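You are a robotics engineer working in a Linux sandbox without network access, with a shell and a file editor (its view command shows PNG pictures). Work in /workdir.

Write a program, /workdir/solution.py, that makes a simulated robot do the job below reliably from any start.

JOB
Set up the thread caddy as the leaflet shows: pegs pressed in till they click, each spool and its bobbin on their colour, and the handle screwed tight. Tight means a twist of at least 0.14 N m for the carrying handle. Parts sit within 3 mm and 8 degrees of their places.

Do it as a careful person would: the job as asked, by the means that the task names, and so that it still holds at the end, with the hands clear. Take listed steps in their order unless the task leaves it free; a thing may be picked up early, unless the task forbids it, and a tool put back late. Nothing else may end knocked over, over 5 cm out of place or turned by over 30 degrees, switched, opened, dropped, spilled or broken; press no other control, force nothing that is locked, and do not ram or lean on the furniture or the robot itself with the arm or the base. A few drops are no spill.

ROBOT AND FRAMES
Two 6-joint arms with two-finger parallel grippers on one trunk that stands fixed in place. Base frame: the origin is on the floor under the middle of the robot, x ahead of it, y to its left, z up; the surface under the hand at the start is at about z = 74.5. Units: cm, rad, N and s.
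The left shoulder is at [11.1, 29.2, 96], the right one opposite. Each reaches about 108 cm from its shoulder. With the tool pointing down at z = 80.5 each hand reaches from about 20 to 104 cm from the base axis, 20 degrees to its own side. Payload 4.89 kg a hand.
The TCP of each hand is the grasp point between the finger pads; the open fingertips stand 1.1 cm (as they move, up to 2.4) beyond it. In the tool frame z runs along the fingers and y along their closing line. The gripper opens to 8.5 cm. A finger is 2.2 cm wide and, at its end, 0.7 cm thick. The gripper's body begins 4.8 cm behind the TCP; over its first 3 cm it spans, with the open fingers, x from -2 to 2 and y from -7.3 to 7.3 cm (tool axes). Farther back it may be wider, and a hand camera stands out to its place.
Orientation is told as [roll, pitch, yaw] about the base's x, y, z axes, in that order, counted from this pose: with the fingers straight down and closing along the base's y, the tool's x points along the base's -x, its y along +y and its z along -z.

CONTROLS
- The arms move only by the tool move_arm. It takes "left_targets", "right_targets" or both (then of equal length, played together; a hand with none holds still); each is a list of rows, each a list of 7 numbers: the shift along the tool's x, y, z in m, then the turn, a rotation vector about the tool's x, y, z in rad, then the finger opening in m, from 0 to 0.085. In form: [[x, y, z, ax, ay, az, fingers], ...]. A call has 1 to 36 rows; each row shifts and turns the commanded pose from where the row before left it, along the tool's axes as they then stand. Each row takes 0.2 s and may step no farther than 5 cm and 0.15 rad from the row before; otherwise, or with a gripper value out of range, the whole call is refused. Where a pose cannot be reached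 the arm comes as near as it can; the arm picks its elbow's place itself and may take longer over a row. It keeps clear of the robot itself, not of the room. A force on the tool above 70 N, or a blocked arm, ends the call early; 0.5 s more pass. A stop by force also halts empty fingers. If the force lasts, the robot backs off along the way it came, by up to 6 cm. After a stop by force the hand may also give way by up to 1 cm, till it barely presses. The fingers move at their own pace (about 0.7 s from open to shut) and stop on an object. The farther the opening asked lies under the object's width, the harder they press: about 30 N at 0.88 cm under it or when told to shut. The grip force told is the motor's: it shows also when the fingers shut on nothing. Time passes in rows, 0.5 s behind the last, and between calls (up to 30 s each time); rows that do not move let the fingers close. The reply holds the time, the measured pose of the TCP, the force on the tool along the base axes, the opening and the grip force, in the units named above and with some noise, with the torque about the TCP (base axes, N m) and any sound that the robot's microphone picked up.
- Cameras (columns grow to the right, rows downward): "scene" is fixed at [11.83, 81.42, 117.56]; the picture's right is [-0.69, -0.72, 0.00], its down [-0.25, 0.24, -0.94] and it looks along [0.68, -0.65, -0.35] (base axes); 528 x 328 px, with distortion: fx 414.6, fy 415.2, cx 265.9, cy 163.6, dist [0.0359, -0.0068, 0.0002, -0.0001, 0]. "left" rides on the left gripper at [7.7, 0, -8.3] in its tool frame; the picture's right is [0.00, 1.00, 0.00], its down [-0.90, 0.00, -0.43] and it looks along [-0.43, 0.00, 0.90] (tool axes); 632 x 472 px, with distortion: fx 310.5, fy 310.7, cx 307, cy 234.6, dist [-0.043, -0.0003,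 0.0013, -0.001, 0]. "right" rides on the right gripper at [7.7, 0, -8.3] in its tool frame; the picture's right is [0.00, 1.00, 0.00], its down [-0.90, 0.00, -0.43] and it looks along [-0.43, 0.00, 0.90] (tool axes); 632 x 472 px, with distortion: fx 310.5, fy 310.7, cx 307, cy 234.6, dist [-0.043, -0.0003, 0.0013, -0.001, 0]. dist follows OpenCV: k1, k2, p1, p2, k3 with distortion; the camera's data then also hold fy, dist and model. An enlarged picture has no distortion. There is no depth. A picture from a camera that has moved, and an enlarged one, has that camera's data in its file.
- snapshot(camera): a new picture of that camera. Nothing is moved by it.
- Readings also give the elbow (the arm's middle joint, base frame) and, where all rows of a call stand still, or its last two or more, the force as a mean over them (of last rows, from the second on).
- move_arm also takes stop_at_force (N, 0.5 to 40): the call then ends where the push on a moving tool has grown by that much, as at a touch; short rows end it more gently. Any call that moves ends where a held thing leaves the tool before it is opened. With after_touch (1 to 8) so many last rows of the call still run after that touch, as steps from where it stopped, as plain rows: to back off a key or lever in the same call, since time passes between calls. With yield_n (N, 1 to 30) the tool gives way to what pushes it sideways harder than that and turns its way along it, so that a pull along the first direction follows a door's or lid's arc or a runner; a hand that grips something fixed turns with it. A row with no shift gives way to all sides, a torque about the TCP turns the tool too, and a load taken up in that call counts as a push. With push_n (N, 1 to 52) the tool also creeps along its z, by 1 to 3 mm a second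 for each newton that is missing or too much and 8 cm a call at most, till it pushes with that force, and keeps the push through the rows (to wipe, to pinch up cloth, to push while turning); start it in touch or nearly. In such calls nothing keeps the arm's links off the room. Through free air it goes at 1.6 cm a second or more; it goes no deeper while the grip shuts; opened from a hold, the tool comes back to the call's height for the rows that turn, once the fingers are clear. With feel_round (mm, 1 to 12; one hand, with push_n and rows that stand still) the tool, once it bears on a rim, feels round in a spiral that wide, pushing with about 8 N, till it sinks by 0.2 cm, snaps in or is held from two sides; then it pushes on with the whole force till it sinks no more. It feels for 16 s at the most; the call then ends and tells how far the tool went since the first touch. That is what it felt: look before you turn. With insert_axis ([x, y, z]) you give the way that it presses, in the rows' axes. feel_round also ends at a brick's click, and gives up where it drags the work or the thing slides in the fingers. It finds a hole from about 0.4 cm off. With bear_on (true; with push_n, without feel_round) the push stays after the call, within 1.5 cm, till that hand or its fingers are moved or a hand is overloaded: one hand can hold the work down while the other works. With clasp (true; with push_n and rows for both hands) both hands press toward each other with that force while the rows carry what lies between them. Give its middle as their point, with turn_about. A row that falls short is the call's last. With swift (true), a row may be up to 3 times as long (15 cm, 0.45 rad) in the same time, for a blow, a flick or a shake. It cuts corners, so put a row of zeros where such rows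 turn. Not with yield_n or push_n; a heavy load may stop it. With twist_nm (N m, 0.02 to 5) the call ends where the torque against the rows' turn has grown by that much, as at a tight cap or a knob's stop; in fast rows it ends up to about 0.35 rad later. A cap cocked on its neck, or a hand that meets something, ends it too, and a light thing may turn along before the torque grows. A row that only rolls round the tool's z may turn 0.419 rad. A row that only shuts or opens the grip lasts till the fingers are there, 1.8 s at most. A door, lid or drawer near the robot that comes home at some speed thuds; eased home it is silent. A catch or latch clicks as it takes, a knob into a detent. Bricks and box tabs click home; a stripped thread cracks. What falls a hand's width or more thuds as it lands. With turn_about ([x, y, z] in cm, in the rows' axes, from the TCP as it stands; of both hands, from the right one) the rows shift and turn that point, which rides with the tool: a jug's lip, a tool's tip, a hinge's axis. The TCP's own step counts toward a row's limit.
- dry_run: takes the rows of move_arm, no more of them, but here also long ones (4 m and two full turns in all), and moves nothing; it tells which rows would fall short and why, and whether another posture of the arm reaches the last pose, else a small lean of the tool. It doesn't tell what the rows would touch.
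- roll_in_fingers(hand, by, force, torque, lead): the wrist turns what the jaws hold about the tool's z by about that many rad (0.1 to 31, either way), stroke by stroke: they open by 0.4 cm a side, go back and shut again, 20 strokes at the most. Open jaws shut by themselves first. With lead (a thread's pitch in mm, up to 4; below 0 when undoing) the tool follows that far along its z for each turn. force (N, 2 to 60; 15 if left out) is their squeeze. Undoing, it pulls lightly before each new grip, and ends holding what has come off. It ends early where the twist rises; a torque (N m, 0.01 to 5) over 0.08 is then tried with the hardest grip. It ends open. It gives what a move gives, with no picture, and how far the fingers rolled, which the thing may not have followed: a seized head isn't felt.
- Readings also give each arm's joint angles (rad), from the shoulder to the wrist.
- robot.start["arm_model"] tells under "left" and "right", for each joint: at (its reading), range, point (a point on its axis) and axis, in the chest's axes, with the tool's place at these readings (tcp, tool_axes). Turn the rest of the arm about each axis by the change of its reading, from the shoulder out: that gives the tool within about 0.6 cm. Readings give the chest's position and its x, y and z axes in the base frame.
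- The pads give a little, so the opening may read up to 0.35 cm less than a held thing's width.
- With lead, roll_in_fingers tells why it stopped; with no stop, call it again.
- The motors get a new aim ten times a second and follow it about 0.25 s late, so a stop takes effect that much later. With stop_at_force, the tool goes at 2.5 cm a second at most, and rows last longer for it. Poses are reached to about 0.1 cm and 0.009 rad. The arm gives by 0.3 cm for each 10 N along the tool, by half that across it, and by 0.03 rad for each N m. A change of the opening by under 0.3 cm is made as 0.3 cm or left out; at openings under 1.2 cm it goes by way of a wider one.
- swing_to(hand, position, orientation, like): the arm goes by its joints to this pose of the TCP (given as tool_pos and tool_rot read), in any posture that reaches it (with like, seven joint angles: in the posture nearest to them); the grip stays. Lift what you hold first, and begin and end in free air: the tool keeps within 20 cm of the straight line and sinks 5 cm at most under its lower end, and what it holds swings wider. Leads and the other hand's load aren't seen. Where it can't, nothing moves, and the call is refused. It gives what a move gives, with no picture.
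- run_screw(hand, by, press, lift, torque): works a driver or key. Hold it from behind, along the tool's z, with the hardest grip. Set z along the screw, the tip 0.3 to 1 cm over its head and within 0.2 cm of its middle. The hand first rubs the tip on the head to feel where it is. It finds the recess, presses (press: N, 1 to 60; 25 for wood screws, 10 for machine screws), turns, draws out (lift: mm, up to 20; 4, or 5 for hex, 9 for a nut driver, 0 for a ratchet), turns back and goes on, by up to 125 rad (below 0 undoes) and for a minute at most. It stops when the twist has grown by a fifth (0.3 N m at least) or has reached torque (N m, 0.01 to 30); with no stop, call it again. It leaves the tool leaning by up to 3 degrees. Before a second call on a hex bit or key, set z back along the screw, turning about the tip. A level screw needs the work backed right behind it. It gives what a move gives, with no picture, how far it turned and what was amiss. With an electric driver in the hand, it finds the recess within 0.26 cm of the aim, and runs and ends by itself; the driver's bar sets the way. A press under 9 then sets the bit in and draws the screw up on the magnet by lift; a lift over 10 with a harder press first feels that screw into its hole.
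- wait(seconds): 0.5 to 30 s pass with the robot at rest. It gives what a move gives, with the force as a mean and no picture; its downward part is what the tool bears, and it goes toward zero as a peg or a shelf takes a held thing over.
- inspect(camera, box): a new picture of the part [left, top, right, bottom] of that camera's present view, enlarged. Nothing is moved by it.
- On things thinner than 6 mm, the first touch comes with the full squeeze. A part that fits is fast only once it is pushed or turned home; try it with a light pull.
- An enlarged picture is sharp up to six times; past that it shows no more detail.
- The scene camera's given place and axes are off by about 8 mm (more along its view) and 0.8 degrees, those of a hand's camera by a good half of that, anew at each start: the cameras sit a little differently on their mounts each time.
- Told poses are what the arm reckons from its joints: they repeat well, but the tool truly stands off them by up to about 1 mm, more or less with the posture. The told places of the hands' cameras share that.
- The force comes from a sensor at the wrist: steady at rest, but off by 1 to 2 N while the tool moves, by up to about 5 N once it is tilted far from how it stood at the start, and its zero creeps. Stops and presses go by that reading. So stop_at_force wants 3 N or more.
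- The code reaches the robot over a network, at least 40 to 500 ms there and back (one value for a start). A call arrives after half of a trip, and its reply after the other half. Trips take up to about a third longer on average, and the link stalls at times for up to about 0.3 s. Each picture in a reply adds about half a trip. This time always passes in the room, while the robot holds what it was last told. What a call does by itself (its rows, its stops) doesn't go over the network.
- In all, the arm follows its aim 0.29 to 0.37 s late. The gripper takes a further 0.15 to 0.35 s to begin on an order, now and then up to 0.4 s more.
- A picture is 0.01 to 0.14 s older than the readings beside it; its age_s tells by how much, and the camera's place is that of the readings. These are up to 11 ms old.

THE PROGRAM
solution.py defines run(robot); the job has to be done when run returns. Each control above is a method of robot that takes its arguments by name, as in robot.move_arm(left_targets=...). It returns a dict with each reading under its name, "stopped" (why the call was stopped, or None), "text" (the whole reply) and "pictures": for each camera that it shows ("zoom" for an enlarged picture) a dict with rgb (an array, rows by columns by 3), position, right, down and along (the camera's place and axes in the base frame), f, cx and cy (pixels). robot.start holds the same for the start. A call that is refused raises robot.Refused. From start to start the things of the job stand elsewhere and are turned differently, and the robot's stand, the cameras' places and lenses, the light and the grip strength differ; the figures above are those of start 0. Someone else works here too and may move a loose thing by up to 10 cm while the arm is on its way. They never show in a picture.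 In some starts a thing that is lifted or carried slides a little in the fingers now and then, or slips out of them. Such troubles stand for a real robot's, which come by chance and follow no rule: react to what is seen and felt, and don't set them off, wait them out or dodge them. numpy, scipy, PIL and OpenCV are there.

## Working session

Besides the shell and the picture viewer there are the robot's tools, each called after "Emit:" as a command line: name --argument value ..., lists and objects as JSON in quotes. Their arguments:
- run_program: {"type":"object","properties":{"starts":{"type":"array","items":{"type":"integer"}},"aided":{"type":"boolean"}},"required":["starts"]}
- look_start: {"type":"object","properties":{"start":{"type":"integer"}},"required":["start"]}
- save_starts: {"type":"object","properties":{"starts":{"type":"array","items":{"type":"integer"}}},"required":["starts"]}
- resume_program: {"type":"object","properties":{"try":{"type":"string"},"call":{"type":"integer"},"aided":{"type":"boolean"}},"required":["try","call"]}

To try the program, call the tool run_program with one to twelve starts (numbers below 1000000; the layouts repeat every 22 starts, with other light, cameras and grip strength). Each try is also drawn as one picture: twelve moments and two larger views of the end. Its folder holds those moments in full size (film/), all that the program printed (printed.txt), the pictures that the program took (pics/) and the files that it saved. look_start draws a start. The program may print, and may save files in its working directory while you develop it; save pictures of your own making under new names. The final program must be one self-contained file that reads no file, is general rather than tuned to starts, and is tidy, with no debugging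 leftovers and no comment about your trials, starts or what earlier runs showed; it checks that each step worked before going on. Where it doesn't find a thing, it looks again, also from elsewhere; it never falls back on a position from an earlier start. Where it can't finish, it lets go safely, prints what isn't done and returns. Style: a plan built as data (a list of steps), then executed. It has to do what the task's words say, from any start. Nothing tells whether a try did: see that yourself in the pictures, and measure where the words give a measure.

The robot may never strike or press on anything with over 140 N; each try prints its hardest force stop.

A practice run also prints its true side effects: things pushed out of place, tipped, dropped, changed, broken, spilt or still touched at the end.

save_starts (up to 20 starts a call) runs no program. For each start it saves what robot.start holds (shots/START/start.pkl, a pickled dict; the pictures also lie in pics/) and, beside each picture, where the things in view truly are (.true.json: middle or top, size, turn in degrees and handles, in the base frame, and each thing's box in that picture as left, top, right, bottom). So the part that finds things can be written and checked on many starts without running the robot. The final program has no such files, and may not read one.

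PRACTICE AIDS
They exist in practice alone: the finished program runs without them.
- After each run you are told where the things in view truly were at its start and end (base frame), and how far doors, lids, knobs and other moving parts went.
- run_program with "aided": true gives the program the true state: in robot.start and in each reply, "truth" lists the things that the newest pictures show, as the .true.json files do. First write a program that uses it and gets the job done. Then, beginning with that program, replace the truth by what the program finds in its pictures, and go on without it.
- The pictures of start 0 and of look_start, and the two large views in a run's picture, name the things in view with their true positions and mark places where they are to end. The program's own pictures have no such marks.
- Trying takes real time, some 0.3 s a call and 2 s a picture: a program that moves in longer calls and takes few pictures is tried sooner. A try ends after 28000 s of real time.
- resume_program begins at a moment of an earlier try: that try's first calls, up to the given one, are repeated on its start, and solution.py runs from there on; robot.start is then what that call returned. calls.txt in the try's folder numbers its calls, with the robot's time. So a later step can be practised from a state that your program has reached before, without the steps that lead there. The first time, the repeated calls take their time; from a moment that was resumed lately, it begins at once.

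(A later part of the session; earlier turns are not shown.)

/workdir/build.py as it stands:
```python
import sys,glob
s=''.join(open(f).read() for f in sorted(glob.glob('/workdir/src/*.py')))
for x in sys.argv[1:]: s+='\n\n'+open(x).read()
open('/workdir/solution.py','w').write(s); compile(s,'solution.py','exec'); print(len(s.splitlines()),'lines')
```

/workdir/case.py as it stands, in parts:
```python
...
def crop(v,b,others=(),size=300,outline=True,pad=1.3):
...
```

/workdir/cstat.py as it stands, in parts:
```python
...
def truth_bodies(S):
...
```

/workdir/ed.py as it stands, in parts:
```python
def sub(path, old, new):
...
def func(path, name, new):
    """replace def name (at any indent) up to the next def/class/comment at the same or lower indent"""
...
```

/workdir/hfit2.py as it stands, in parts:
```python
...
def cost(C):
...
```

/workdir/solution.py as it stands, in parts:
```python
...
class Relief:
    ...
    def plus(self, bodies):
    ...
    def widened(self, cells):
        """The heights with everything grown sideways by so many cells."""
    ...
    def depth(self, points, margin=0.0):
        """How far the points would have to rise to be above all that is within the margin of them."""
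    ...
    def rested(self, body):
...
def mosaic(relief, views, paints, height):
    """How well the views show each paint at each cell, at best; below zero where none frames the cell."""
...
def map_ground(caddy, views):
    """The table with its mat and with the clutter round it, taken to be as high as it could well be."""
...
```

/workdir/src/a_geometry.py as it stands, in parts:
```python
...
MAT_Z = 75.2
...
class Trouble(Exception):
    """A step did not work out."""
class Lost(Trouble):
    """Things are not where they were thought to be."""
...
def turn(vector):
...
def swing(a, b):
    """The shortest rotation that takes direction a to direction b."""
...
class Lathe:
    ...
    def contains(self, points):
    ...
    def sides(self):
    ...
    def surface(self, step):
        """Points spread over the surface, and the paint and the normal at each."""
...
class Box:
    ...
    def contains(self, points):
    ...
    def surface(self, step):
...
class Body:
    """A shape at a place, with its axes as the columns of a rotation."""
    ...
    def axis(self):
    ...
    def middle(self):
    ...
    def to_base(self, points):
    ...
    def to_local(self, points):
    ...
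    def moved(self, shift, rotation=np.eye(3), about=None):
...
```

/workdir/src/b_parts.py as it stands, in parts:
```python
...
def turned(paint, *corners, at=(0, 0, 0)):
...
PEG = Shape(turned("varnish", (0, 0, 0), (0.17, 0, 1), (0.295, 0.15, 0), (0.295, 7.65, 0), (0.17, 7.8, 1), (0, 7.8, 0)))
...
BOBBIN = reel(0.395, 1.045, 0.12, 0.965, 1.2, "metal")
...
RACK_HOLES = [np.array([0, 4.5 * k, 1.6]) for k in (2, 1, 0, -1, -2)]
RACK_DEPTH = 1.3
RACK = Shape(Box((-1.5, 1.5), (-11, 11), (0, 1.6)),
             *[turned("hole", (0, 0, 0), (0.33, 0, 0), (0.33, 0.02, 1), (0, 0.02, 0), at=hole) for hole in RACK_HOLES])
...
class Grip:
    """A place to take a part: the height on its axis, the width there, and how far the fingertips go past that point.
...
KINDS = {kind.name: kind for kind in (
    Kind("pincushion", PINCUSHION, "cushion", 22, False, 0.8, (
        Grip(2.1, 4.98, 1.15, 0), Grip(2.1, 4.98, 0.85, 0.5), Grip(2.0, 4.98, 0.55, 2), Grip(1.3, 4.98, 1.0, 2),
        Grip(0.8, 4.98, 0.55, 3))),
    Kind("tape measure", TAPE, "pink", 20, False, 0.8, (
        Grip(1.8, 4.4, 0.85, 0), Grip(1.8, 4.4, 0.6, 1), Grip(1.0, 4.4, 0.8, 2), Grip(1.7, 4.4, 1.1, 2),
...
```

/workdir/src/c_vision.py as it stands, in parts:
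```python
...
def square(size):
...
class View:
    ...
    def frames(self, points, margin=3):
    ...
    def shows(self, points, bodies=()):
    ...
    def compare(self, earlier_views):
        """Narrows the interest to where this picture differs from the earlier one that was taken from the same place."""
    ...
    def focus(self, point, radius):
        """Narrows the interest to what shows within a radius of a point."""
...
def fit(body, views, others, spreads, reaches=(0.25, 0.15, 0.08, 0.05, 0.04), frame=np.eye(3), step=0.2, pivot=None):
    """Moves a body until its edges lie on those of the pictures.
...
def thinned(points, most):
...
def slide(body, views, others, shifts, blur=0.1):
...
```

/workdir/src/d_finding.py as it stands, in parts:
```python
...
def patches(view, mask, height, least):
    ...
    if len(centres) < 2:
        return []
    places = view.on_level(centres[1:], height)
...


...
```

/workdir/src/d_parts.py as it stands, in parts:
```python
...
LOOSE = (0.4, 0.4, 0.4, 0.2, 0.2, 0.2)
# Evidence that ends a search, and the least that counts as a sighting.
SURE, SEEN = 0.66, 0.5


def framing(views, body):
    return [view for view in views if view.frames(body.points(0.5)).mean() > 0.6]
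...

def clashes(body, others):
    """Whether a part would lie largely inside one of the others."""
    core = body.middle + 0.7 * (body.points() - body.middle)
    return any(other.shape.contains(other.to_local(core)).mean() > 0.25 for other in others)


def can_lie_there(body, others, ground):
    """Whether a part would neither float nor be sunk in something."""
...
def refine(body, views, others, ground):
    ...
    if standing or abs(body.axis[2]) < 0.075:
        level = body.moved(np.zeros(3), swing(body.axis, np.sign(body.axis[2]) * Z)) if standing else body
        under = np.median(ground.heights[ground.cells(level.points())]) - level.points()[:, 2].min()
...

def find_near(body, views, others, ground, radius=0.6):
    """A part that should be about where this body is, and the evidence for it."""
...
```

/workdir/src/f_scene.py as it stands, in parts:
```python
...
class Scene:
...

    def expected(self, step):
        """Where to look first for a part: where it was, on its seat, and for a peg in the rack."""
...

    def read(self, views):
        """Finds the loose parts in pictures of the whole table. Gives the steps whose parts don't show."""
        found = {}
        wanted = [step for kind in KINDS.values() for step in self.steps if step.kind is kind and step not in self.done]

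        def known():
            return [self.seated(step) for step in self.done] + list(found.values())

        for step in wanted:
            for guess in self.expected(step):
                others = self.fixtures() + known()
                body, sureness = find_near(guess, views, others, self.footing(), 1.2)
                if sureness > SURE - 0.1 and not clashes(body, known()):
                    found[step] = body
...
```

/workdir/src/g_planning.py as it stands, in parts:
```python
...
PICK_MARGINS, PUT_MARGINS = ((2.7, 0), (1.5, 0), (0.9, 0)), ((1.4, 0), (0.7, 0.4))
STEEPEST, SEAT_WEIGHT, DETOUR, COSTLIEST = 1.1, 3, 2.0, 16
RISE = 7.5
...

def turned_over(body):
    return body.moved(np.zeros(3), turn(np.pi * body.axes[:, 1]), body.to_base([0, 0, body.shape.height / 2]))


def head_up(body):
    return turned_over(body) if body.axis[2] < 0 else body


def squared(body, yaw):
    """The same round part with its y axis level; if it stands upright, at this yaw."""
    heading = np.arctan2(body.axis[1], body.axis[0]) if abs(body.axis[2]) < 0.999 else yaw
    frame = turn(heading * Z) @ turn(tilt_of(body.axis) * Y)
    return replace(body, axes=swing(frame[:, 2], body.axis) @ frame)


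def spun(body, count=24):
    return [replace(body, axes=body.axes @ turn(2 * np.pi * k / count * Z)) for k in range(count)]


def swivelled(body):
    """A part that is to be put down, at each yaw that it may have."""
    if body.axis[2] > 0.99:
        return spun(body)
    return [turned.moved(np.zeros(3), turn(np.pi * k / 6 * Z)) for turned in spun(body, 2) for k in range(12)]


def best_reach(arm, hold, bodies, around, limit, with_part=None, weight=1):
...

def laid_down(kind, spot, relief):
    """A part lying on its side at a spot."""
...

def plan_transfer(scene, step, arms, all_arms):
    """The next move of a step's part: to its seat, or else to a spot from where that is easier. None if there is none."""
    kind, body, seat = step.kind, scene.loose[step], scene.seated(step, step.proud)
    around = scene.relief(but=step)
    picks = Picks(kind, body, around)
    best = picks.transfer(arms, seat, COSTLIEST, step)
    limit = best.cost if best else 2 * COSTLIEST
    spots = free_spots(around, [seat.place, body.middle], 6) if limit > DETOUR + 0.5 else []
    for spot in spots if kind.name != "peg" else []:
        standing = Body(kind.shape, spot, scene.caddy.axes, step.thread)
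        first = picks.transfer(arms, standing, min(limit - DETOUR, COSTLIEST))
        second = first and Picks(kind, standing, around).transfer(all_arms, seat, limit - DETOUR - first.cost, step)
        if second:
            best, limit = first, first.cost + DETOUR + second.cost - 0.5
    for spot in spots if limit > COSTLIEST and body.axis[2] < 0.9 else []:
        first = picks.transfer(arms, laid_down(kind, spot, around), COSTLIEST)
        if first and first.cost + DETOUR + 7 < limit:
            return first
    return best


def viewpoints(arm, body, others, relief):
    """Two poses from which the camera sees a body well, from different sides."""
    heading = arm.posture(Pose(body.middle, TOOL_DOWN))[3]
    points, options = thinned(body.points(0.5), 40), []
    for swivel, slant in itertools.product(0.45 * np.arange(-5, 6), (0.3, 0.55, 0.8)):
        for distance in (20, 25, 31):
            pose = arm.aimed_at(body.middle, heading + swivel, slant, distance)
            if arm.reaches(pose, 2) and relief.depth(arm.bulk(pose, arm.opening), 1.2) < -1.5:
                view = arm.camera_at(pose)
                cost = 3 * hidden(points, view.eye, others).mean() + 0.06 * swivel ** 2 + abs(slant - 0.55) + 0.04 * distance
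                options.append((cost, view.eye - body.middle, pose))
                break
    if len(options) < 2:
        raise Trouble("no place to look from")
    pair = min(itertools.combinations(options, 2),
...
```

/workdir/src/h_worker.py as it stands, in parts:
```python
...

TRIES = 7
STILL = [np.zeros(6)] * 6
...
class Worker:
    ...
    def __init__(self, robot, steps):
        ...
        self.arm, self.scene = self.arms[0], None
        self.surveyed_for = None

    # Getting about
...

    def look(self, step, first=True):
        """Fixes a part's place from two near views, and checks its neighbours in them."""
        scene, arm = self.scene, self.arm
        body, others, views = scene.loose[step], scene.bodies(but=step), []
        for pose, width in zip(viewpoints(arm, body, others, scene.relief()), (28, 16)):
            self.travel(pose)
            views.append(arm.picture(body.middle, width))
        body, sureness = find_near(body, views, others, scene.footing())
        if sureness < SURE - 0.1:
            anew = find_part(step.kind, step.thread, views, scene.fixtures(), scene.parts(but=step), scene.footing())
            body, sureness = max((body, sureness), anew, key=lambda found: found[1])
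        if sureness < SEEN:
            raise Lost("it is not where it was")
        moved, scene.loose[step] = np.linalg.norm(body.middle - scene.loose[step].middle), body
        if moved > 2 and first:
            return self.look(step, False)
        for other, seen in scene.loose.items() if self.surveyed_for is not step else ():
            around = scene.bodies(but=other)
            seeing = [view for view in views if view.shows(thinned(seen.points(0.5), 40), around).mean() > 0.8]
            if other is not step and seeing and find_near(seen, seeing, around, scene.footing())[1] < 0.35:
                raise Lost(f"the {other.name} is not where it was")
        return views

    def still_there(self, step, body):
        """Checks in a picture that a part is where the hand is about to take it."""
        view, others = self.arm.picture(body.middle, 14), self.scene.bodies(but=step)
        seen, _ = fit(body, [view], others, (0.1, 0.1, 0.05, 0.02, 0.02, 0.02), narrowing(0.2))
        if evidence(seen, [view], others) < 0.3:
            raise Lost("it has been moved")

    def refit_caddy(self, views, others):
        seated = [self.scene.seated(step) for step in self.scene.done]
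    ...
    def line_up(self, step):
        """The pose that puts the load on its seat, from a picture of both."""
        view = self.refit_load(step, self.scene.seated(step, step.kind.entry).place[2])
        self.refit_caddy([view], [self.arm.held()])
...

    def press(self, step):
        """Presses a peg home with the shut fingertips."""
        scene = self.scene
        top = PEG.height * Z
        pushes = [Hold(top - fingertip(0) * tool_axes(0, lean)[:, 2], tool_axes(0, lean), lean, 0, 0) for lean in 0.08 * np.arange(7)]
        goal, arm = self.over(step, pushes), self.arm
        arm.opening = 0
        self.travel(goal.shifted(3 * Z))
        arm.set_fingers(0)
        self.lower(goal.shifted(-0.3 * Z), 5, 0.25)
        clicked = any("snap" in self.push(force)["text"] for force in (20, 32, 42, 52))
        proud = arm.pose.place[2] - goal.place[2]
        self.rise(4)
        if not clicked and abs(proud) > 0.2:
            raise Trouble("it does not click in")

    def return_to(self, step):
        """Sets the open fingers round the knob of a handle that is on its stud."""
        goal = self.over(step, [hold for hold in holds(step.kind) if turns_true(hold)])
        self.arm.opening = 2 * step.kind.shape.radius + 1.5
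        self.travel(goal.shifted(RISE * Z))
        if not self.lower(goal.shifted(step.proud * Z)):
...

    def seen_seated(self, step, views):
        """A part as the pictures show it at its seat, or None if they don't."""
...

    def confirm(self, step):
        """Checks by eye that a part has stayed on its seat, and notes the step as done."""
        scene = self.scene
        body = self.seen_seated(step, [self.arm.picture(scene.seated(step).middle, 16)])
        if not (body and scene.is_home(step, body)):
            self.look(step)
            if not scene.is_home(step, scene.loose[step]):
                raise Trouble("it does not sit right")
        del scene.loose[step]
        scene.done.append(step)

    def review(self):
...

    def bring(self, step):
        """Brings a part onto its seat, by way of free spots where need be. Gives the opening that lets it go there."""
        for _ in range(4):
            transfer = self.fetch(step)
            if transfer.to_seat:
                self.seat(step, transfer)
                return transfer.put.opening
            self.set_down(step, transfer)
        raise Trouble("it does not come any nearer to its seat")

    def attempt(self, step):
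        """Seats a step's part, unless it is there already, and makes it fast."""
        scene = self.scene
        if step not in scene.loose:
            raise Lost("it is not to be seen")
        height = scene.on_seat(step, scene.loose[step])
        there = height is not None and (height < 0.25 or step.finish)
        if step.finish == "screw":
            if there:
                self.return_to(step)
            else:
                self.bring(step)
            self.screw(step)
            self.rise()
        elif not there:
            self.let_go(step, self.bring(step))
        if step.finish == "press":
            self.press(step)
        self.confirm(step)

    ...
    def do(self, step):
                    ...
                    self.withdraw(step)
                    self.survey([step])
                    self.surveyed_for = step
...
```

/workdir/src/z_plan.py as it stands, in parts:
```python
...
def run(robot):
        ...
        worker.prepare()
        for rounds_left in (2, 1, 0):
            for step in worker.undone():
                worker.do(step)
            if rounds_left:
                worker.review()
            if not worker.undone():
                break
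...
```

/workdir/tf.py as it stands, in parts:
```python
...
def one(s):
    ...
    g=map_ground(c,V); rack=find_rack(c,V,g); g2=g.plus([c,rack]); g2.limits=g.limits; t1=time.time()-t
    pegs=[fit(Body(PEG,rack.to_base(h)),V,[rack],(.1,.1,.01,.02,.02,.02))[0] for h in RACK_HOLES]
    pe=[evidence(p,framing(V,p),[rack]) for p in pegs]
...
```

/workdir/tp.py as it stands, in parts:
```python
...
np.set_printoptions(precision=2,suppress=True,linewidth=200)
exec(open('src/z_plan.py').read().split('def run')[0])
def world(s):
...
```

View /workdir/start0/pics/000_scene.png

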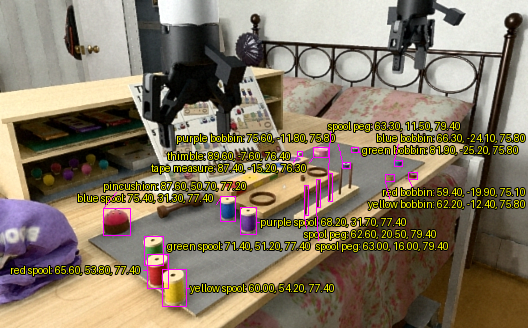

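```bash
cd /workdir && cp -r src src_bak1 && cat > e1.py <<'EOF'
from ed import *
# ---- finding
func('d_parts.py','clashes','''
def clashes(body, others):
    """Whether a part would lie largely inside one of the others."""
    points, _, normals = body.shape.surface(0.25)
    core = body.to_base(points - 0.15 * normals)
    return any(other.shape.contains(other.to_local(core)).mean() > 0.25 for other in others)
''')
func('d_parts.py','find_near','''
def find_near(kind, guesses, views, others, ground, radius=0.6):
    """A part that should be about where one of these bodies is, and the evidence for it."""
    best = None, 0.0
    for guess in guesses:
        seeing = framing(views, guess)
        if seeing:
            body, _ = slide(guess, seeing, others, disc(radius, 0.1))
            best = max(best, judged(kind, body, seeing, others, ground), key=lambda found: found[1])
    return best
''')
sub('d_parts.py','''# Evidence that ends a search, and the least that counts as a sighting.
SURE, SEEN = 0.66, 0.5''','''# Evidence that ends a search, the least that counts as a sighting, and that under which a part is taken to be gone.
SURE, SEEN, GONE = 0.66, 0.5, 0.32''')

# ---- scene
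func('f_scene.py','expected','''
    def in_place(self, step):
        """Whether a part, as last seen, needs no more carrying."""
        height = self.on_seat(step, self.loose[step])
        return height is not None and (height < 0.25 or bool(step.finish))

    def finish(self, step):
        del self.loose[step]
        self.done.append(step)

    def reopen(self, views):
        """Takes back each step whose part has left its seat. A peg that has clicked stays in."""
        for step in [step for step in self.done if step.finish != "press"]:
            body, sureness = find_near(step.kind, [self.seated(step)], views, self.bodies(but=step), self.footing(), 0.2)
            if sureness < GONE or sureness > SURE and not self.is_home(step, body):
                self.done.remove(step)
                self.loose[step] = self.seated(step)

    def where_it_was(self, step, views, known):
        guesses = [self.loose[step]] if step in self.loose else []
        return find_near(step.kind, guesses, views, self.fixtures() + known, self.footing(), 1.2)

    def on_its_seat(self, step, views, known):
        guesses = [self.seated(step, proud) for proud in {0.0, step.proud} if step in self.loose]
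        return find_near(step.kind, guesses, views, self.fixtures() + known, self.footing(), 0.2)

    def in_the_rack(self, step, views, known):
        holes = self.rack.to_base(RACK_HOLES) - RACK_DEPTH * Z if self.rack and step.kind.name == "peg" else []
        sightings = (find_near(step.kind, [Body(PEG, hole)], views, self.fixtures() + known, self.footing(), 1.2)
                     for hole in sorted(holes, key=lambda hole: -self.caddy.to_local(hole)[1]))
        return next((sighting for sighting in sightings if sighting[1] > SEEN), (None, 0.0))

    def anywhere(self, step, views, known):
        return find_part(step.kind, step.thread, views, self.fixtures(), known, self.footing())
''')
func('f_scene.py','read','''
    def read(self, views):
        """Finds the loose parts in pictures of the whole table. Gives the evidence for each."""
        self.reopen(views)
        sureness = {step: 0.0 for kind in KINDS.values() for step in self.steps if step.kind is kind and step not in self.done}
        found = {step: self.seated(step) for step in self.done}
        for search, step in itertools.product((self.where_it_was, self.on_its_seat, self.in_the_rack, self.anywhere), sureness):
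            if sureness[step] < SURE - 0.1:
                body, anew = search(step, views, [body for other, body in found.items() if other is not step])
                if anew > max(sureness[step], SEEN):
                    found[step], self.loose[step], sureness[step] = body, body, anew
        return sureness
''')

# ---- worker
sub('h_worker.py','TRIES = 7','TRIES = 9')
sub('h_worker.py','''        self.surveyed_for = None
''','''        self.first_views, self.surveyed_for = [], None
''')
func('h_worker.py','survey','''
    def survey(self, needed=(), enough=SEEN):
        """Looks over the table, from other sides too while there is not enough evidence for a needed part."""
        scene, views = self.scene, []
        for swivel in (0.0, -1.5, 0.8, -0.8):
            for view in self.scan(swivel):
                view.compare(self.first_views)
                views.append(view)
            self.first_views = self.first_views or list(views)
            scene.ground = scene.ground or map_ground(scene.caddy, views)
            self.refit_caddy(sorted(views, key=lambda view: -view.frames(scene.caddy.points(0.5)).mean())[:3], [])
            scene.rack = find_rack(scene.caddy, views, scene.ground) or scene.rack
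            if all(sureness > enough for step, sureness in scene.read(views).items() if step in needed):
                break
''')
func('h_worker.py','look','''
    def look(self, step, first=True):
        """Fixes a part's place from two near views, and checks its neighbours in them."""
        scene, kind, ground = self.scene, step.kind, self.scene.footing()
        was, others, views = scene.loose[step], scene.bodies(but=step), []
        for arm in self.ready_arms():
            poses = viewpoints(arm, was, others, scene.relief())
            if poses:
                break
        else:
            raise Trouble("there is no place to look at it from")
        self.use(arm)
        for pose, width in zip(poses, (28, 16)):
            self.travel(pose)
            views.append(arm.picture(was.middle, width))
            views[-1].focus(was.middle, 4)
        body, sureness = find_near(kind, [was] if kind.reversible else [was, turned_over(was)], views, others, ground)
        if sureness < SURE - 0.1:
            anew = find_part(kind, step.thread, views, scene.fixtures(), scene.parts(but=step), ground)
            body, sureness = max((body, sureness), anew, key=lambda found: found[1])
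        if sureness < SEEN:
            raise Lost("it is not where it was")
        scene.loose[step] = body
        if np.linalg.norm(body.middle - was.middle) > 2 and first:
            return self.look(step, False)
        for other, seen in scene.loose.items() if self.surveyed_for is not step else ():
            around = scene.bodies(but=other)
            seeing = [view for view in views if view.shows(thinned(seen.points(0.5), 40), around).mean() > 0.8]
            if other is not step and seeing and find_near(other.kind, [seen], seeing, around, ground)[1] < GONE:
                raise Lost(f"the {other.name} is not where it was")
''')
func('h_worker.py','fetch','''
    def choose(self, step):
        """Plans a part's next move on fresh pictures by the arm that is to make it. None if the part is in place."""
        scene = self.scene
        transfer = not scene.in_place(step) and plan_transfer(scene, step, self.ready_arms(), self.arms)
        for arm in sorted(self.arms, key=lambda arm: arm is not (transfer.arm if transfer else self.arm)):
            self.use(arm)
            self.look(step)
            if scene.in_place(step):
                return None
            transfer = plan_transfer(scene, step, [arm], self.arms)
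            if transfer:
                return transfer
        raise Trouble("there is no way to take it")

    def pick_up(self, step, transfer):
        """Takes a part. For a shallow grip the fingertips feel for what the part lies on."""
        arm, body, grip = transfer.arm, transfer.pick.body, transfer.hold.grip
        goal = transfer.hold.on(body)
        self.use(arm)
        arm.opening = transfer.pick.opening
        self.travel(goal.shifted(RISE * Z))
        self.still_there(step, body)
        feeling = grip.reach < 0.3 and self.scene.footing().depth(arm.hand(goal).points(0.35)) > -0.4
        if self.lower(goal.shifted(0.5 * feeling * Z)) and feeling and not self.lower(goal.shifted(-0.6 * Z), 3.5, 0.08):
            arm.play(STILL[:3])
            self.rise(fingertip(grip.width) - fingertip(arm.opening))
        if arm.pose.place[2] > goal.place[2] + 0.2:
            raise Lost("the fingers met something on their way")
        self.still_there(step, body)
        arm.set_fingers(grip.width - 0.9)
        if not -0.45 < arm.gap - grip.width < 0.35:
            arm.set_fingers(transfer.pick.opening)
            raise Lost("the fingers did not get it")
        arm.take(body.moved(-((body.middle - arm.pose.place) @ arm.pose.axes[:, 1]) * arm.pose.axes[:, 1]))
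        self.rise()
''')
sub('h_worker.py','''        if evidence(seen, [view], others) < 0.3:''','''        if evidence(seen, [view], others) < GONE:''')
sub('h_worker.py','''self.scene.seated(step, step.kind.entry).place[2])''','''self.scene.seated(step, step.kind.entry + 0.35).place[2])''')
func('h_worker.py','press','''
    def press(self, step):
        """Presses a peg with the shut fingertips till it clicks, or is felt to be home."""
        shut = Grip(PEG.height, 0, 0, 0)
        pushes = [Hold(PEG.height * Z - fingertip(0) * tool_axes(0, lean)[:, 2], tool_axes(0, lean), lean, shut, 0)
                  for lean in 0.08 * np.arange(7)]
        goal, arm = self.over(step, pushes), self.arm
        arm.opening = 0
        self.travel(goal.shifted(3 * Z))
        arm.set_fingers(0)
        if self.lower(goal.shifted(-0.6 * Z), 5, 0.25):
            raise Lost("it is not in its hole")
        clicked = any("snap" in self.push(force)["text"] for force in (20, 32, 42, 52))
        self.rise(1)
        if not clicked:
            self.lower(goal.shifted(-0.6 * Z), 4, 0.1)
        proud = arm.pose.place[2] - goal.place[2]
        self.rise(3)
        if not clicked and abs(proud) > 0.22:
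            raise Trouble("it does not click in")
''')
func('h_worker.py','seen_seated','')
func('h_worker.py','review','')
func('h_worker.py','confirm','''
    def confirm(self, step):
        """Checks by eye that a part has stayed on its seat."""
        scene, seat = self.scene, self.scene.seated(step)
        view, others = self.arm.picture(seat.middle, 16), scene.bodies(but=step)
        body, _ = fit(seat, [view], others, (0.1, 0.1, 0.1, 0.02, 0.02, 0.001), narrowing(0.2))
        if evidence(body, [view], others) < SEEN or not scene.is_home(step, body):
            self.look(step)
            if not scene.is_home(step, scene.loose[step]):
                raise Trouble("it does not sit right")
''')
func('h_worker.py','bring','''
    def bring(self, step):
        """Brings a part onto its seat, by way of free spots where need be, and holds on to it.

        Gives the last transfer, or None if the part proves to be in place already.
        """
        for _ in range(5):
            transfer = self.choose(step)
            if not transfer:
                return None
            self.pick_up(step, transfer)
            if transfer.to_seat:
                self.seat(step, transfer)
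                return transfer
            self.set_down(step, transfer)
        raise Trouble("it does not come any nearer to its seat")
''')
func('h_worker.py','attempt','''
    def attempt(self, step):
        """Seats a step's part, unless it is there already, and makes it fast."""
        if step not in self.scene.loose:
            raise Lost("it is not to be seen")
        transfer = self.bring(step)
        if step.finish == "screw":
            if not transfer:
                self.return_to(step)
            self.screw(step)
            self.rise()
        elif transfer:
            self.let_go(step, transfer.put.opening)
        if step.finish == "press":
            self.press(step)
        else:
            self.confirm(step)
        self.scene.finish(step)
''')
sub('h_worker.py','''                    self.survey([step])''','''                    self.survey([step], SEEN if tried < 3 else SURE)''')
sub('g_planning.py','''    """Two poses from which the camera sees a body well, from different sides."""''','''    """Two poses from which the camera sees a body well, from different sides, or else none."""''')
sub('g_planning.py','''        raise Trouble("no place to look from")''','''        return []''')
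sub('z_plan.py','''        for rounds_left in (2, 1, 0):
            for step in worker.undone():
                worker.do(step)
            if rounds_left:
                worker.review()
            if not worker.undone():''','''        for _ in range(3):
            for step in worker.undone():
                worker.do(step)
            worker.survey()
            if not worker.undone():''')
EOF
python e1.py && sed -i 's/Body(PEG,rack.to_base(h))/Body(PEG,rack.to_base(h)-RACK_DEPTH*Z)/' tf.py && python - <<'EOF'
import re
s=open('/workdir/src/h_worker.py').read()
s=re.sub(r'\n\n\n+(    def )',r'\n\n\1',s); open('/workdir/src/h_worker.py','w').write(s)
EOF
grep -n "press\|snap" runs/022_start45/log.txt | head; sed -n 1,32p runs/022_start45/log.txt | cut -c1-220
```

```text
17:159s    call 70 move {'push_n': 20} z 87.75 F [ 0.7 -0.4 18.2] Mz 0.0 gap 0.0  heard: snap
33:228s    call 99 move {'push_n': 32} z 87.65 F [ 1.4 -0.5 30.4] Mz 0.0 gap 0.0  heard: snap
47:277s    call 125 move {'push_n': 20} z 87.68 F [ 1.3 -0.6 19.1] Mz 0.01 gap 0.0  heard: snap
62:327s    call 152 move {'push_n': 32} z 87.63 F [ 1.4 -0.3 32.4] Mz 0.02 gap 0.0  heard: snap
76:384s    call 179 move {'push_n': 20} z 87.8 F [ 0.   0.  17.6] Mz 0.0 gap 0.0  heard: snap
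276:1326s {'move': 3086, 'snap': 12, 'insp': 217, 'roll': 722} rss 341
23s mount right [-0.31 -0.12 -0.61  0.   -0.   -0.  ] [84.13  8.73 75.2 ]
45s mount left [-0.45  0.01  0.45  0.    0.   -0.  ] [84.26  8.79 75.2 ]
77s  caddy [-0.05 -0.02  0.  ] yaw -0.005 sup 0.73
77s survey 16 pics 
77s == peg of the red hole call 46 real 239
120s  look l moved [-0.06  0.04  0.08]  e 0.61
123s  there e 0.63 [ 0.01 -0.03  0.01]
128s  there e 0.62 [-0.01 -0.07  0.  ]
132s  fetched l[0.1 h0.0 p0.1/0.0 q0.0/0.0] lean 0.00 gap 0.61
135s  load 59 shift(tool) [-0.09 -0.01 -0.02] turn [0.0, -0.002] sup 0.72 
135s  caddy [0.01 0.01 0.  ] yaw 0.004 sup 0.94
139s  load 61 shift(tool) [0.02 0.01 0.01] turn [-0.002, 0.001] sup 0.72 
139s  caddy [-0.03 -0.01  0.  ] yaw 0.000 sup 0.95
145s    call 63 move {'stop_a': 7} z 82.72 F [ 0.7 -0.4 -0.2] Mz 0.01 gap 0.61 TOUCH 
146s  seated, off [ 0.01 -0.04  0.55]
157s    call 69 move {'stop_a': 5} z 88.29 F [ 0.5 -0.1  0.8] Mz 0.0 gap 0.0 TOUCH 
159s    call 70 move {'push_n': 20} z 87.75 F [ 0.7 -0.4 18.2] Mz 0.0 gap 0.0  heard: snap
161s  done 
161s == peg of the yellow hole call 73 real 426
169s  look l moved [-0.04  0.05  0.08]  e 0.63
172s  there e 0.61 [-0.   -0.05  0.01]
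176s  there e 0.62 [-0.01 -0.08 -0.  ]
181s  fetched l[0.1 h0.0 p0.1/0.0 q0.0/0.0] lean 0.00 gap 0.61
183s  load 85 shift(tool) [-0.05 -0.01 -0.01] turn [0.006, -0.004] sup 0.61 
183s  caddy [ 0.02 -0.01 -0.  ] yaw 0.000 sup 0.95
187s  load 87 shift(tool) [0.02 0.04 0.01] turn [0.002, 0.0] sup 0.61 
187s  caddy [-0.02  0.04 -0.  ] yaw 0.000 sup 0.78
192s    call 89 move {'stop_a': 7} z 82.9 F [ 2.2 -1.4 -3. ] Mz 0.01 gap 0.61 TOUCH 
212s    call 91 move {'push_n': 10, 'feel_r': 2} z 82.52 F [1.1 1.  7.7] Mz 0.03 gap 0.55  the left tool went since the first touch: [-0.01, -0.02, -0.29]
212s  seated, off [ 0.02 -0.01  0.29]
224s    call 97 move {'stop_a': 5} z 88.24 F [ 1.2 -1.1  1.3] Mz 0.01 gap 0.0 TOUCH 
226s    call 98 move {'push_n': 20} z 88.14 F [ 0.6 -0.6 19.2] Mz 0.01 gap 0.0  
```

```bash
cd /workdir && cat > e2.py <<'EOF'
from ed import *
sub('h_worker.py','''        self.rise(1)
        if not clicked:
            self.lower(goal.shifted(-0.6 * Z), 4, 0.1)
        proud = arm.pose.place[2] - goal.place[2]
        self.rise(3)
''','''        if not clicked:
            self.rise(1)
            self.lower(goal.shifted(-0.6 * Z), 4, 0.1)
        proud = arm.pose.place[2] - goal.place[2]
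        self.rise(4)
''')
func('g_planning.py','swivelled','''
def swivelled(body):
    """A part that is to be put down, at each yaw that it may have."""
    if body.axis[2] > 0.99:
        return spun(body)
    return [turned.moved(np.zeros(3), turn(0.3 * k * Z)) for turned in spun(body, 2) for k in (-1, 0, 1)]
''')
func('g_planning.py','laid_down','''
def laid_down(kind, spot, yaw, relief):
    """A part lying on its side at a spot, with its top toward the yaw."""
    ways = [Body(kind.shape, np.zeros(3), turn(yaw * Z) @ turn(tilt * Y)) for tilt in np.pi / 2 + 0.01 * np.arange(-10, 11)]
    body = min(ways, key=lambda way: way.middle[2] - way.points()[:, 2].min())
    return relief.rested(body.moved(spot - body.middle))
''')
func('g_planning.py','plan_transfer','''
def plan_transfer(scene, step, arms, all_arms):
    """The next move of a step's part: to its seat, or else to a spot from where that is easier. None if there is none."""
    kind, seat = step.kind, scene.seated(step, step.proud)
    around = scene.relief(but=step)
    spots = free_spots(around, [seat.place, scene.loose[step].middle], 6)
    standing = [Body(kind.shape, spot, scene.caddy.axes) for spot in spots if kind.name != "peg"]

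    def lying():
        for yaw, spot in itertools.product(np.pi + np.array([0, 0.9, -0.9, 1.8, -1.8]), spots):
            body = laid_down(kind, spot, yaw, around)
            if body.points()[:, 2].min() < MAT_Z + 0.1:
                yield body

    def route(body, hands, stops, limit):
        """The first move of the cheapest way on, directly or by one of the stops, and the cost of it all."""
        picks = Picks(kind, body, around)
        best = picks.transfer(hands, seat, min(limit, COSTLIEST), step)
        limit = best.cost if best else limit
        for stop in stops:
            upright = stop.axis[2] > 0.99
            spare = limit - DETOUR - (0.5 if upright else RAISING * (1 if standing else 2))
            if spare <= 0:
                break
            first = picks.transfer(hands, stop, min(spare, COSTLIEST))
            if first:
                second, rest = route(stop, all_arms, [] if upright else standing[:3], limit - DETOUR - first.cost - 0.5)
                if second:
                    best, limit = first, first.cost + DETOUR + rest
        return best, limit

    return route(scene.loose[step], arms, itertools.chain(standing, lying()), 3 * COSTLIEST)[0]
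''')
sub('g_planning.py','''STEEPEST, SEAT_WEIGHT, DETOUR, COSTLIEST = 1.1, 3, 2.0, 16''','''STEEPEST, SEAT_WEIGHT = 1.1, 3
# The cost of a stop on the way, about that of standing up a lying part, and the most that one move may cost.
DETOUR, RAISING, COSTLIEST = 2.0, 8.0, 18''')
EOF
python e2.py && export OMP_NUM_THREADS=1 OPENBLAS_NUM_THREADS=1 && python build.py && (time python tf.py) 2>&1 | cut -c1-250
```

```text
1999 lines
0 1/10s rack[-19.24   0.05] pegs0.90 
1 1/16s rack[-19.25   0.03] pegs0.87 spog e0.77 d0.26 t87/90 2s | spob e0.65 d0.07 t16/17 4s
2 1/8s rack[-19.27   0.04] pegs0.92 
3 1/12s rack[-19.25   0.02] pegs0.85 spoy e0.71 d0.26 t14/16 1s
4 1/14s rack[-19.27  -4.51] pegs0.00 !bobr e0.62 d1.85 t7/0 2s | bobp e0.65 d0.19 t7/0 2s
5 1/9s rack[-19.28  -0.01] pegs0.86 
6 1/8s rack[-19.3  -0. ] pegs0.89 pin e0.80 d0.27 t0/0 0s
7 1/15s rack[-19.27   0.06] pegs0.89 pin e0.66 d0.08 t17/17 3s
8 1/17s rack[-19.27   0.  ] pegs0.84 spop e0.63 d0.31 t84/90 4s | boby e0.60 d0.04 t0/0 3s
9 1/9s rack[-19.23   0.05] pegs0.90 
10 1/10s rack[-19.21   0.03] pegs0.84 !bobg e0.74 d0.31 t14/0 1s | bobp e0.84 d0.19 t8/0 0s
11 1/11s rack[-19.29   0.06] pegs0.88 !boby e0.76 d0.70 t5/0 0s
12 1/13s rack[-19.28  -0.02] pegs0.90 bobr e0.65 d0.09 t22/25 3s
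13 1/13s rack[-19.27  -0.01] pegs0.90 bobr e0.61 d0.06 t26/27 2s
14 1/13s rack[-19.25   0.03] pegs0.87 !boby e0.43 d0.14 t15/27 3s | !bobb e0.73 d0.27 t13/0 1s
15 1/9s rack[-19.26   0.1 ] pegs0.92 
16 1/15s rack[-19.27  -0.02] pegs0.89 spoy e0.87 d0.26 t89/90 2s | bobp e0.63 d0.08 t0/0 1s
17 1/15s rack[-19.26  -0.01] pegs0.84 pin e0.84 d0.25 t0/0 0s | tap e0.84 d0.28 t0/0 0s | bobr e0.65 d0.10 t0/0 2s | !boby e0.74 d0.36 t13/0 1s | bobg e0.65 d0.07 t0/0 2s | bobb e0.60 d0.22 t5/0 2s
18 1/8s rack[-19.3    0.02] pegs0.89 
19 1/14s rack[-19.24   0.04] pegs0.85 bobr e0.63 d0.10 t0/0 2s | boby e0.77 d0.17 t5/0 0s | bobg e0.63 d0.14 t27/26 1s
20 1/10s rack[-19.33   0.07] pegs0.91 
21 1/18s rack[-19.28   0.01] pegs0.84 spob e0.65 d0.08 t0/0 4s | boby e0.44 d0.18 t19/24 2s | bobb e0.64 d0.11 t5/0 1s | bobp e0.72 d0.15 t5/0 0s

real	2m21.070s
user	4m23.795s
sys	0m1.076s
```

```bash
cd /workdir && export OMP_NUM_THREADS=1 OPENBLAS_NUM_THREADS=1 && cat > t12.py <<'EOF'
from cstat import *
from case import crop
S=load(4); V=S['left_tiles']+S['right_tiles']; c=S['left_caddy']
g=map_ground(c,V)
wood = mosaic(g, V, ("wood",), MAT_Z + RACK.high[2] - 0.3)[0] > 0.5
open_mat = cv2.erode((np.abs(g.plus([c]).widened(1) - MAT_Z) < 0.1).astype(np.uint8), square(19))
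mask = cv2.morphologyEx(open_mat * wood, cv2.MORPH_OPEN, square(9))
im=np.dstack([wood*120+mask*120,open_mat*100+mask*120,mask*200]).astype(np.uint8)[::-1,::-1]
L,R=S['left_tiles'],S['right_tiles']
top=np.hstack([cv2.resize(v.rgb,(480,360)) for v in (L[2],R[2])])
save(np.vstack([top,im[130:400]]))
EOF
python t12.py
```

```text
(no output)
```

View /workdir/v/s.png

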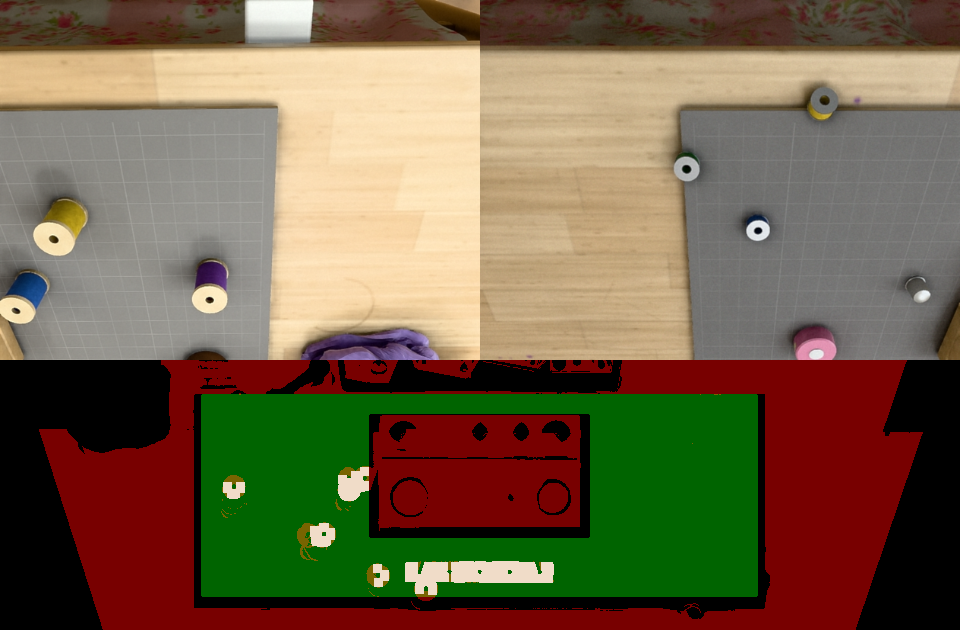

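```bash
cd /workdir && export OMP_NUM_THREADS=1 OPENBLAS_NUM_THREADS=1 && cat > e3.py <<'EOF'
from ed import *
func('d_parts.py','find_rack','''
def find_rack(caddy, views, ground, last_seen=None):
    """The pegs' rack: a bar of wood on the mat beside the caddy. If none shows, it is where it was last seen."""
    wood = mosaic(ground, views, ("wood",), MAT_Z + RACK.high[2] - 0.3)[0] > 0.5
    open_mat = cv2.erode((np.abs(ground.plus([caddy]).widened(1) - MAT_Z) < 0.1).astype(np.uint8), square(19))
    mask = cv2.morphologyEx(cv2.morphologyEx(open_mat * wood, cv2.MORPH_CLOSE, square(5)), cv2.MORPH_OPEN, square(9))
    guesses = [last_seen] if last_seen else []
    for outline in cv2.findContours(mask, cv2.RETR_EXTERNAL, cv2.CHAIN_APPROX_NONE)[0]:
        centre, sides, degrees = cv2.minAreaRect(outline)
        if max(sides) * ground.CELL > 15:
            place = ground.frame.to_base(np.r_[ground.LOW + ground.CELL * np.array(centre[::-1]), 0])
            yaw = ground.frame.yaw - np.radians(degrees) + (np.pi / 2 if sides[0] < sides[1] else 0)
            guesses += [Body(RACK, place, turn((yaw + off) * Z)) for off in np.arange(-0.15, 0.16, 0.03)]
    best = None, 0.3
    for guess in guesses:
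        seeing = [view for view in views if view.frames(guess.points(0.5)).mean() > 0.3]
        best = max(best, slide(guess, seeing, [], disc(5, 0.25), 0.15), key=lambda found: found[1])
    return fit(best[0], views, [], (0.3, 0.3, 0.01, 1e-4, 1e-4, 0.03), step=0.3)[0] if best[0] else last_seen
''')
sub('h_worker.py','find_rack(scene.caddy, views, scene.ground) or scene.rack','find_rack(scene.caddy, views, scene.ground, scene.rack)')
EOF
python e3.py && python build.py && cat > t13.py <<'EOF'
from cstat import *
from case import crop
ims=[]
for s,col in ((4,'red'),(11,'yellow'),(10,'green'),(17,'yellow')):
    S=load(s); V=S['left_tiles']+S['right_tiles']
    W=pickle.load(open(f'data/world{s}.pkl','rb')); b=Body(BOBBIN,*W['found']['bobbin',col],col)
    tb=[x for k,x,tl in truth_bodies(S) if k=='bobbin' and x.colour==col][0]
    print(s,b.middle-tb.middle,S['left_caddy'].to_local(tb.middle))
    F=(framing(V,tb)*4)[:4]
    ims+=[crop(v,b,pad=3.5,size=220) for v in F]
save(grid(ims,4))
EOF
python t13.py
```

```text
1999 lines
4 [-0.88 -0.15  1.62] [-18.08 -15.76   0.6 ]
11 [-0.36  0.07  0.6 ] [-16.7  -44.01  -0.1 ]
10 [ 0.24  0.04 -0.19] [ -7.96 -42.04   0.6 ]
17 [ 0.3   0.04 -0.19] [ -8.93 -40.71   0.6 ]
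```

View /workdir/v/s.png

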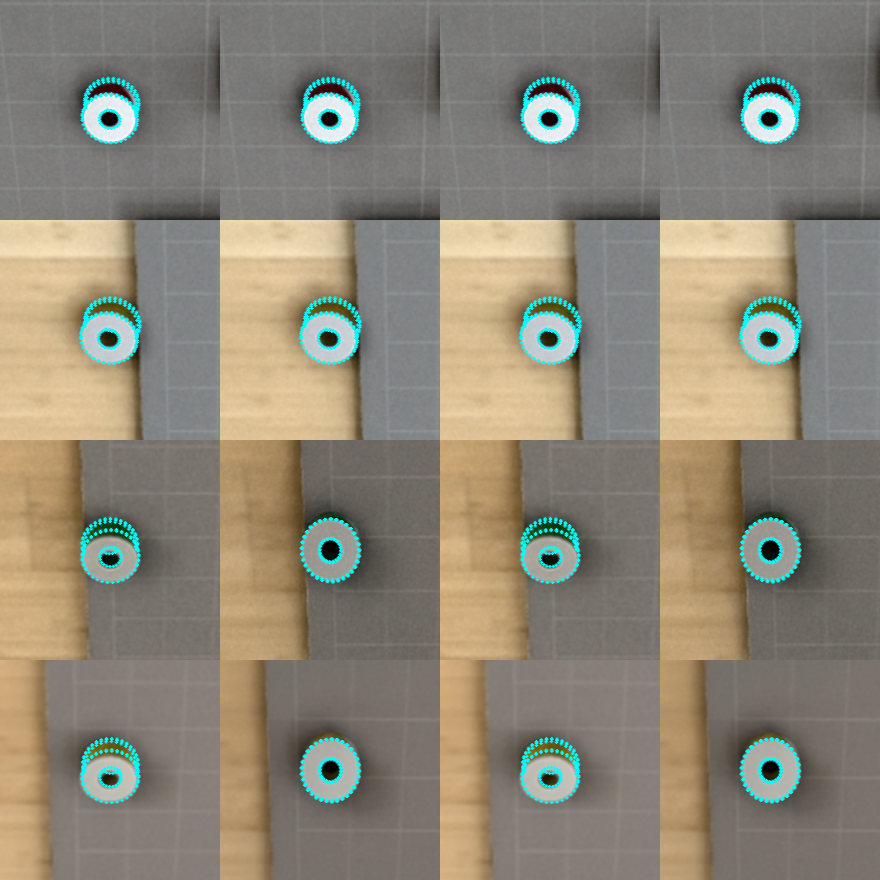

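```bash
cd /workdir && export OMP_NUM_THREADS=1 OPENBLAS_NUM_THREADS=1 && cat > e4.py <<'EOF'
from ed import *
func('g_planning.py','turned_over','')
func('g_planning.py','head_up','')
sub('d_parts.py','''def framing(views, body):''','''def turned_over(body):
    return body.moved(np.zeros(3), turn(np.pi * body.axes[:, 1]), body.to_base([0, 0, body.shape.height / 2]))


def head_up(body):
    return turned_over(body) if body.axis[2] < 0 else body


def levelled(body):
    return body.moved(np.zeros(3), swing(body.axis, np.sign(body.axis[2]) * Z))


def lookalikes(kind, body):
    """The ways in which a part that looked like this from afar may really lie."""
    ways = [body, levelled(body)] if 0.8 < abs(body.axis[2]) < 0.999 else [body]
    return ways if kind.reversible else ways + [turned_over(way) for way in ways]


def framing(views, body):''')
sub('d_parts.py','''body.moved(np.zeros(3), swing(body.axis, np.sign(body.axis[2]) * Z)) if standing else body''','''levelled(body) if standing else body''')
sub('h_worker.py','[was] if kind.reversible else [was, turned_over(was)]','lookalikes(kind, was)')
import re
s=open('/workdir/src/g_planning.py').read(); s=re.sub(r'\n\n\n\n+','\n\n\n',s); open('/workdir/src/g_planning.py','w').write(s)
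EOF
python e4.py && python build.py && python tf.py 4 && (time python tp.py) 2>&1 | cut -c1-420
```

```text
2009 lines
4 1/12s rack[-19.26  -0.  ] pegs0.84 bobp e0.65 d0.19 t7/0 2s
0 5s med 0.1 bobg r>up[0.0 h0.0 p0.0/0.0 q0.0/0.0] l[0.0 h0.0 p0.0/0.0 q0.0/0.0] 1s | han l>up[5.5 h0.2 p1.2/0.4 q4.1/1.1] l[0.0 h0.0 p0.0/0.0 q0.0/0.0] 1s
1 10s med 0.2 spog l[7.9 h0.4 p3.9/1.1 q3.5/0.5] 1s | boby r>up[0.0 h0.0 p0.0/0.0 q0.0/0.0] l[0.0 h0.0 p0.0/0.0 q0.0/0.0] 2s | han l>lie[3.7 h0.7 p2.5/0.3 q0.5/0.0] l>up[5.1 h0.2 p1.7/0.6 q3.2/0.9] l[0.0 h0.0 p0.0/0.0 q0.0/0.0] 3s
2 4s med 0.0 han l>up[8.6 h1.3 p3.2/0.5 q4.1/1.1] l[0.0 h0.0 p0.0/0.0 q0.0/0.0] 1s
3 9s med 0.5 spop l>up[0.0 h0.0 p0.0/0.0 q0.0/0.0] r[0.3 h0.0 p0.1/0.0 q0.2/0.0] 1s | boby r[3.9 h1.0 p0.8/0.3 q2.1/0.3] 3s | bobg l[2.6 h0.5 p1.2/0.3 q0.9/0.2] 1s | han l>up[5.1 h0.2 p1.6/0.6 q3.2/0.9] l[0.0 h0.0 p0.0/0.0 q0.0/0.0] 0s
4 4s med 0.0 boby l[3.2 h0.5 p2.7/0.8 q0.0/0.0] 1s | han l>lie[0.9 h0.2 p0.2/0.1 q0.4/0.0] l>up[5.1 h0.2 p1.7/0.6 q3.2/0.9] l[0.0 h0.0 p0.0/0.0 q0.0/0.0] 1s
5 3s med 0.0 bobb r[3.7 h1.0 p0.7/0.3 q2.0/0.3] 1s | han l>up[6.9 h0.2 p3.5/0.8 q3.2/0.9] l[0.0 h0.0 p0.0/0.0 q0.0/0.0] 1s
6 6s med 0.0 bobg r[3.7 h1.0 p0.7/0.3 q2.0/0.3] 1s | han l>lie[4.6 h4.0 p0.5/0.0 q0.1/0.0] l>up[5.1 h0.2 p1.7/0.6 q3.2/0.9] r[0.0 h0.0 p0.0/0.0 q0.0/0.0] 4s
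7 5s med 0.0 pin l>up[2.7 h0.0 p1.0/0.3 q1.7/0.6] r[0.0 h0.0 p0.0/0.0 q0.0/0.0] 1s | han l>lie[0.6 h0.0 p0.5/0.0 q0.1/0.0] l>up[5.1 h0.2 p1.7/0.6 q3.3/0.9] l[0.0 h0.0 p0.0/0.0 q0.0/0.0] 1s
8 3s med 0.0 spop l>up[4.9 h0.4 p2.1/0.7 q2.4/0.8] r[0.0 h0.0 p0.0/0.0 q0.0/0.0] 1s | han l>up[5.1 h0.2 p1.7/0.6 q3.2/0.9] l[0.0 h0.0 p0.0/0.0 q0.0/0.0] 0s
9 14s med 0.2 bobr r>up[0.0 h0.0 p0.0/0.0 q0.0/0.0] l[0.0 h0.0 p0.0/0.0 q0.0/0.0] 5s | boby r>up[0.0 h0.0 p0.0/0.0 q0.0/0.0] l[0.0 h0.0 p0.0/0.0 q0.0/0.0] 3s | bobb r>up[0.0 h0.0 p0.0/0.0 q0.0/0.0] l[0.2 h0.0 p0.0/0.0 q0.2/0.0] 2s | tap r[3.7 h1.0 p0.7/0.3 q2.0/0.3] 1s | han l>lie[0.6 h0.0 p0.2/0.1 q0.4/0.0] l>up[5.1 h0.2 p1.7/0.6 q3.2/0.9] l[0.0 h0.0 p0.0/0.0 q0.0/0.0] 1s
10 4s med 0.0 han l>up[5.1 h0.2 p1.7/0.6 q3.2/0.9] l[0.0 h0.0 p0.0/0.0 q0.0/0.0] 0s
11 3s med 0.0 han l>up[7.7 h1.3 p2.3/0.5 q4.1/1.1] l[0.0 h0.0 p0.0/0.0 q0.0/0.0] 1s
12 3s med 0.2 han l>up[5.1 h0.2 p1.7/0.6 q3.2/0.9] l[0.0 h0.0 p0.0/0.0 q0.0/0.0] 0s
13 3s med 0.1 han l>up[5.1 h0.2 p1.7/0.6 q3.2/0.9] l[0.0 h0.0 p0.0/0.0 q0.0/0.0] 0s
14 4s med 0.1 spog l>up[0.0 h0.0 p0.0/0.0 q0.0/0.0] r[0.1 h0.0 p0.1/0.0 q0.0/0.0] 1s | han l>up[4.9 h0.5 p1.9/0.6 q2.5/0.8] l[0.3 h0.0 p0.1/0.0 q0.2/0.0] 0s
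15 6s med 0.6 spop l[3.7 h0.6 p0.7/0.3 q2.4/0.3] 2s | han l>up[5.1 h0.2 p1.7/0.6 q3.3/0.9] l[0.0 h0.0 p0.0/0.0 q0.0/0.0] 0s
16 4s med 0.0 spor l>up[5.6 h0.6 p2.6/0.8 q2.4/0.8] l[0.0 h0.0 p0.0/0.0 q0.0/0.0] 1s | spoy l>up[5.4 h0.6 p2.4/0.8 q2.4/0.8] l[0.0 h0.0 p0.0/0.0 q0.0/0.0] 1s | han l>up[5.5 h0.2 p2.1/0.6 q3.2/0.9] l[0.0 h0.0 p0.0/0.0 q0.0/0.0] 1s
17 6s med 0.2 boby r>up[0.9 h0.5 p0.1/0.1 q0.3/0.2] l[0.8 h0.5 p0.3/0.0 q0.0/0.0] 2s | thi r[3.8 h0.0 p1.7/0.3 q2.0/0.3] 0s | tap r[3.7 h1.0 p0.7/0.3 q2.0/0.3] 1s | han l>up[4.9 h0.5 p2.0/0.7 q2.4/0.8] l[0.0 h0.0 p0.0/0.0 q0.0/0.0] 0s
18 2s med 0.0 han l>up[5.4 h0.2 p1.2/0.4 q4.1/1.1] l[0.0 h0.0 p0.0/0.0 q0.0/0.0] 0s
19 5s med 0.1 spop l[8.0 h0.4 p4.0/1.1 q3.5/0.5] 1s | boby r>up[0.3 h0.0 p0.3/0.1 q0.0/0.0] l[0.2 h0.0 p0.2/0.0 q0.0/0.0] 2s | han l>up[4.9 h0.5 p2.0/0.7 q2.4/0.8] l[0.0 h0.0 p0.0/0.0 q0.0/0.0] 0s
20 3s med 0.0 spoy l>up[5.5 h0.6 p2.5/0.8 q2.4/0.8] l[0.0 h0.0 p0.0/0.0 q0.0/0.0] 1s | han l>up[5.0 h0.2 p1.6/0.6 q3.2/0.9] l[0.0 h0.0 p0.0/0.0 q0.0/0.0] 0s
21 3s med 0.1 han l>up[5.1 h0.2 p1.7/0.6 q3.2/0.9] l[0.0 h0.0 p0.0/0.0 q0.0/0.0] 0s

real	0m55.876s
user	1m45.276s
sys	0m2.363s
```

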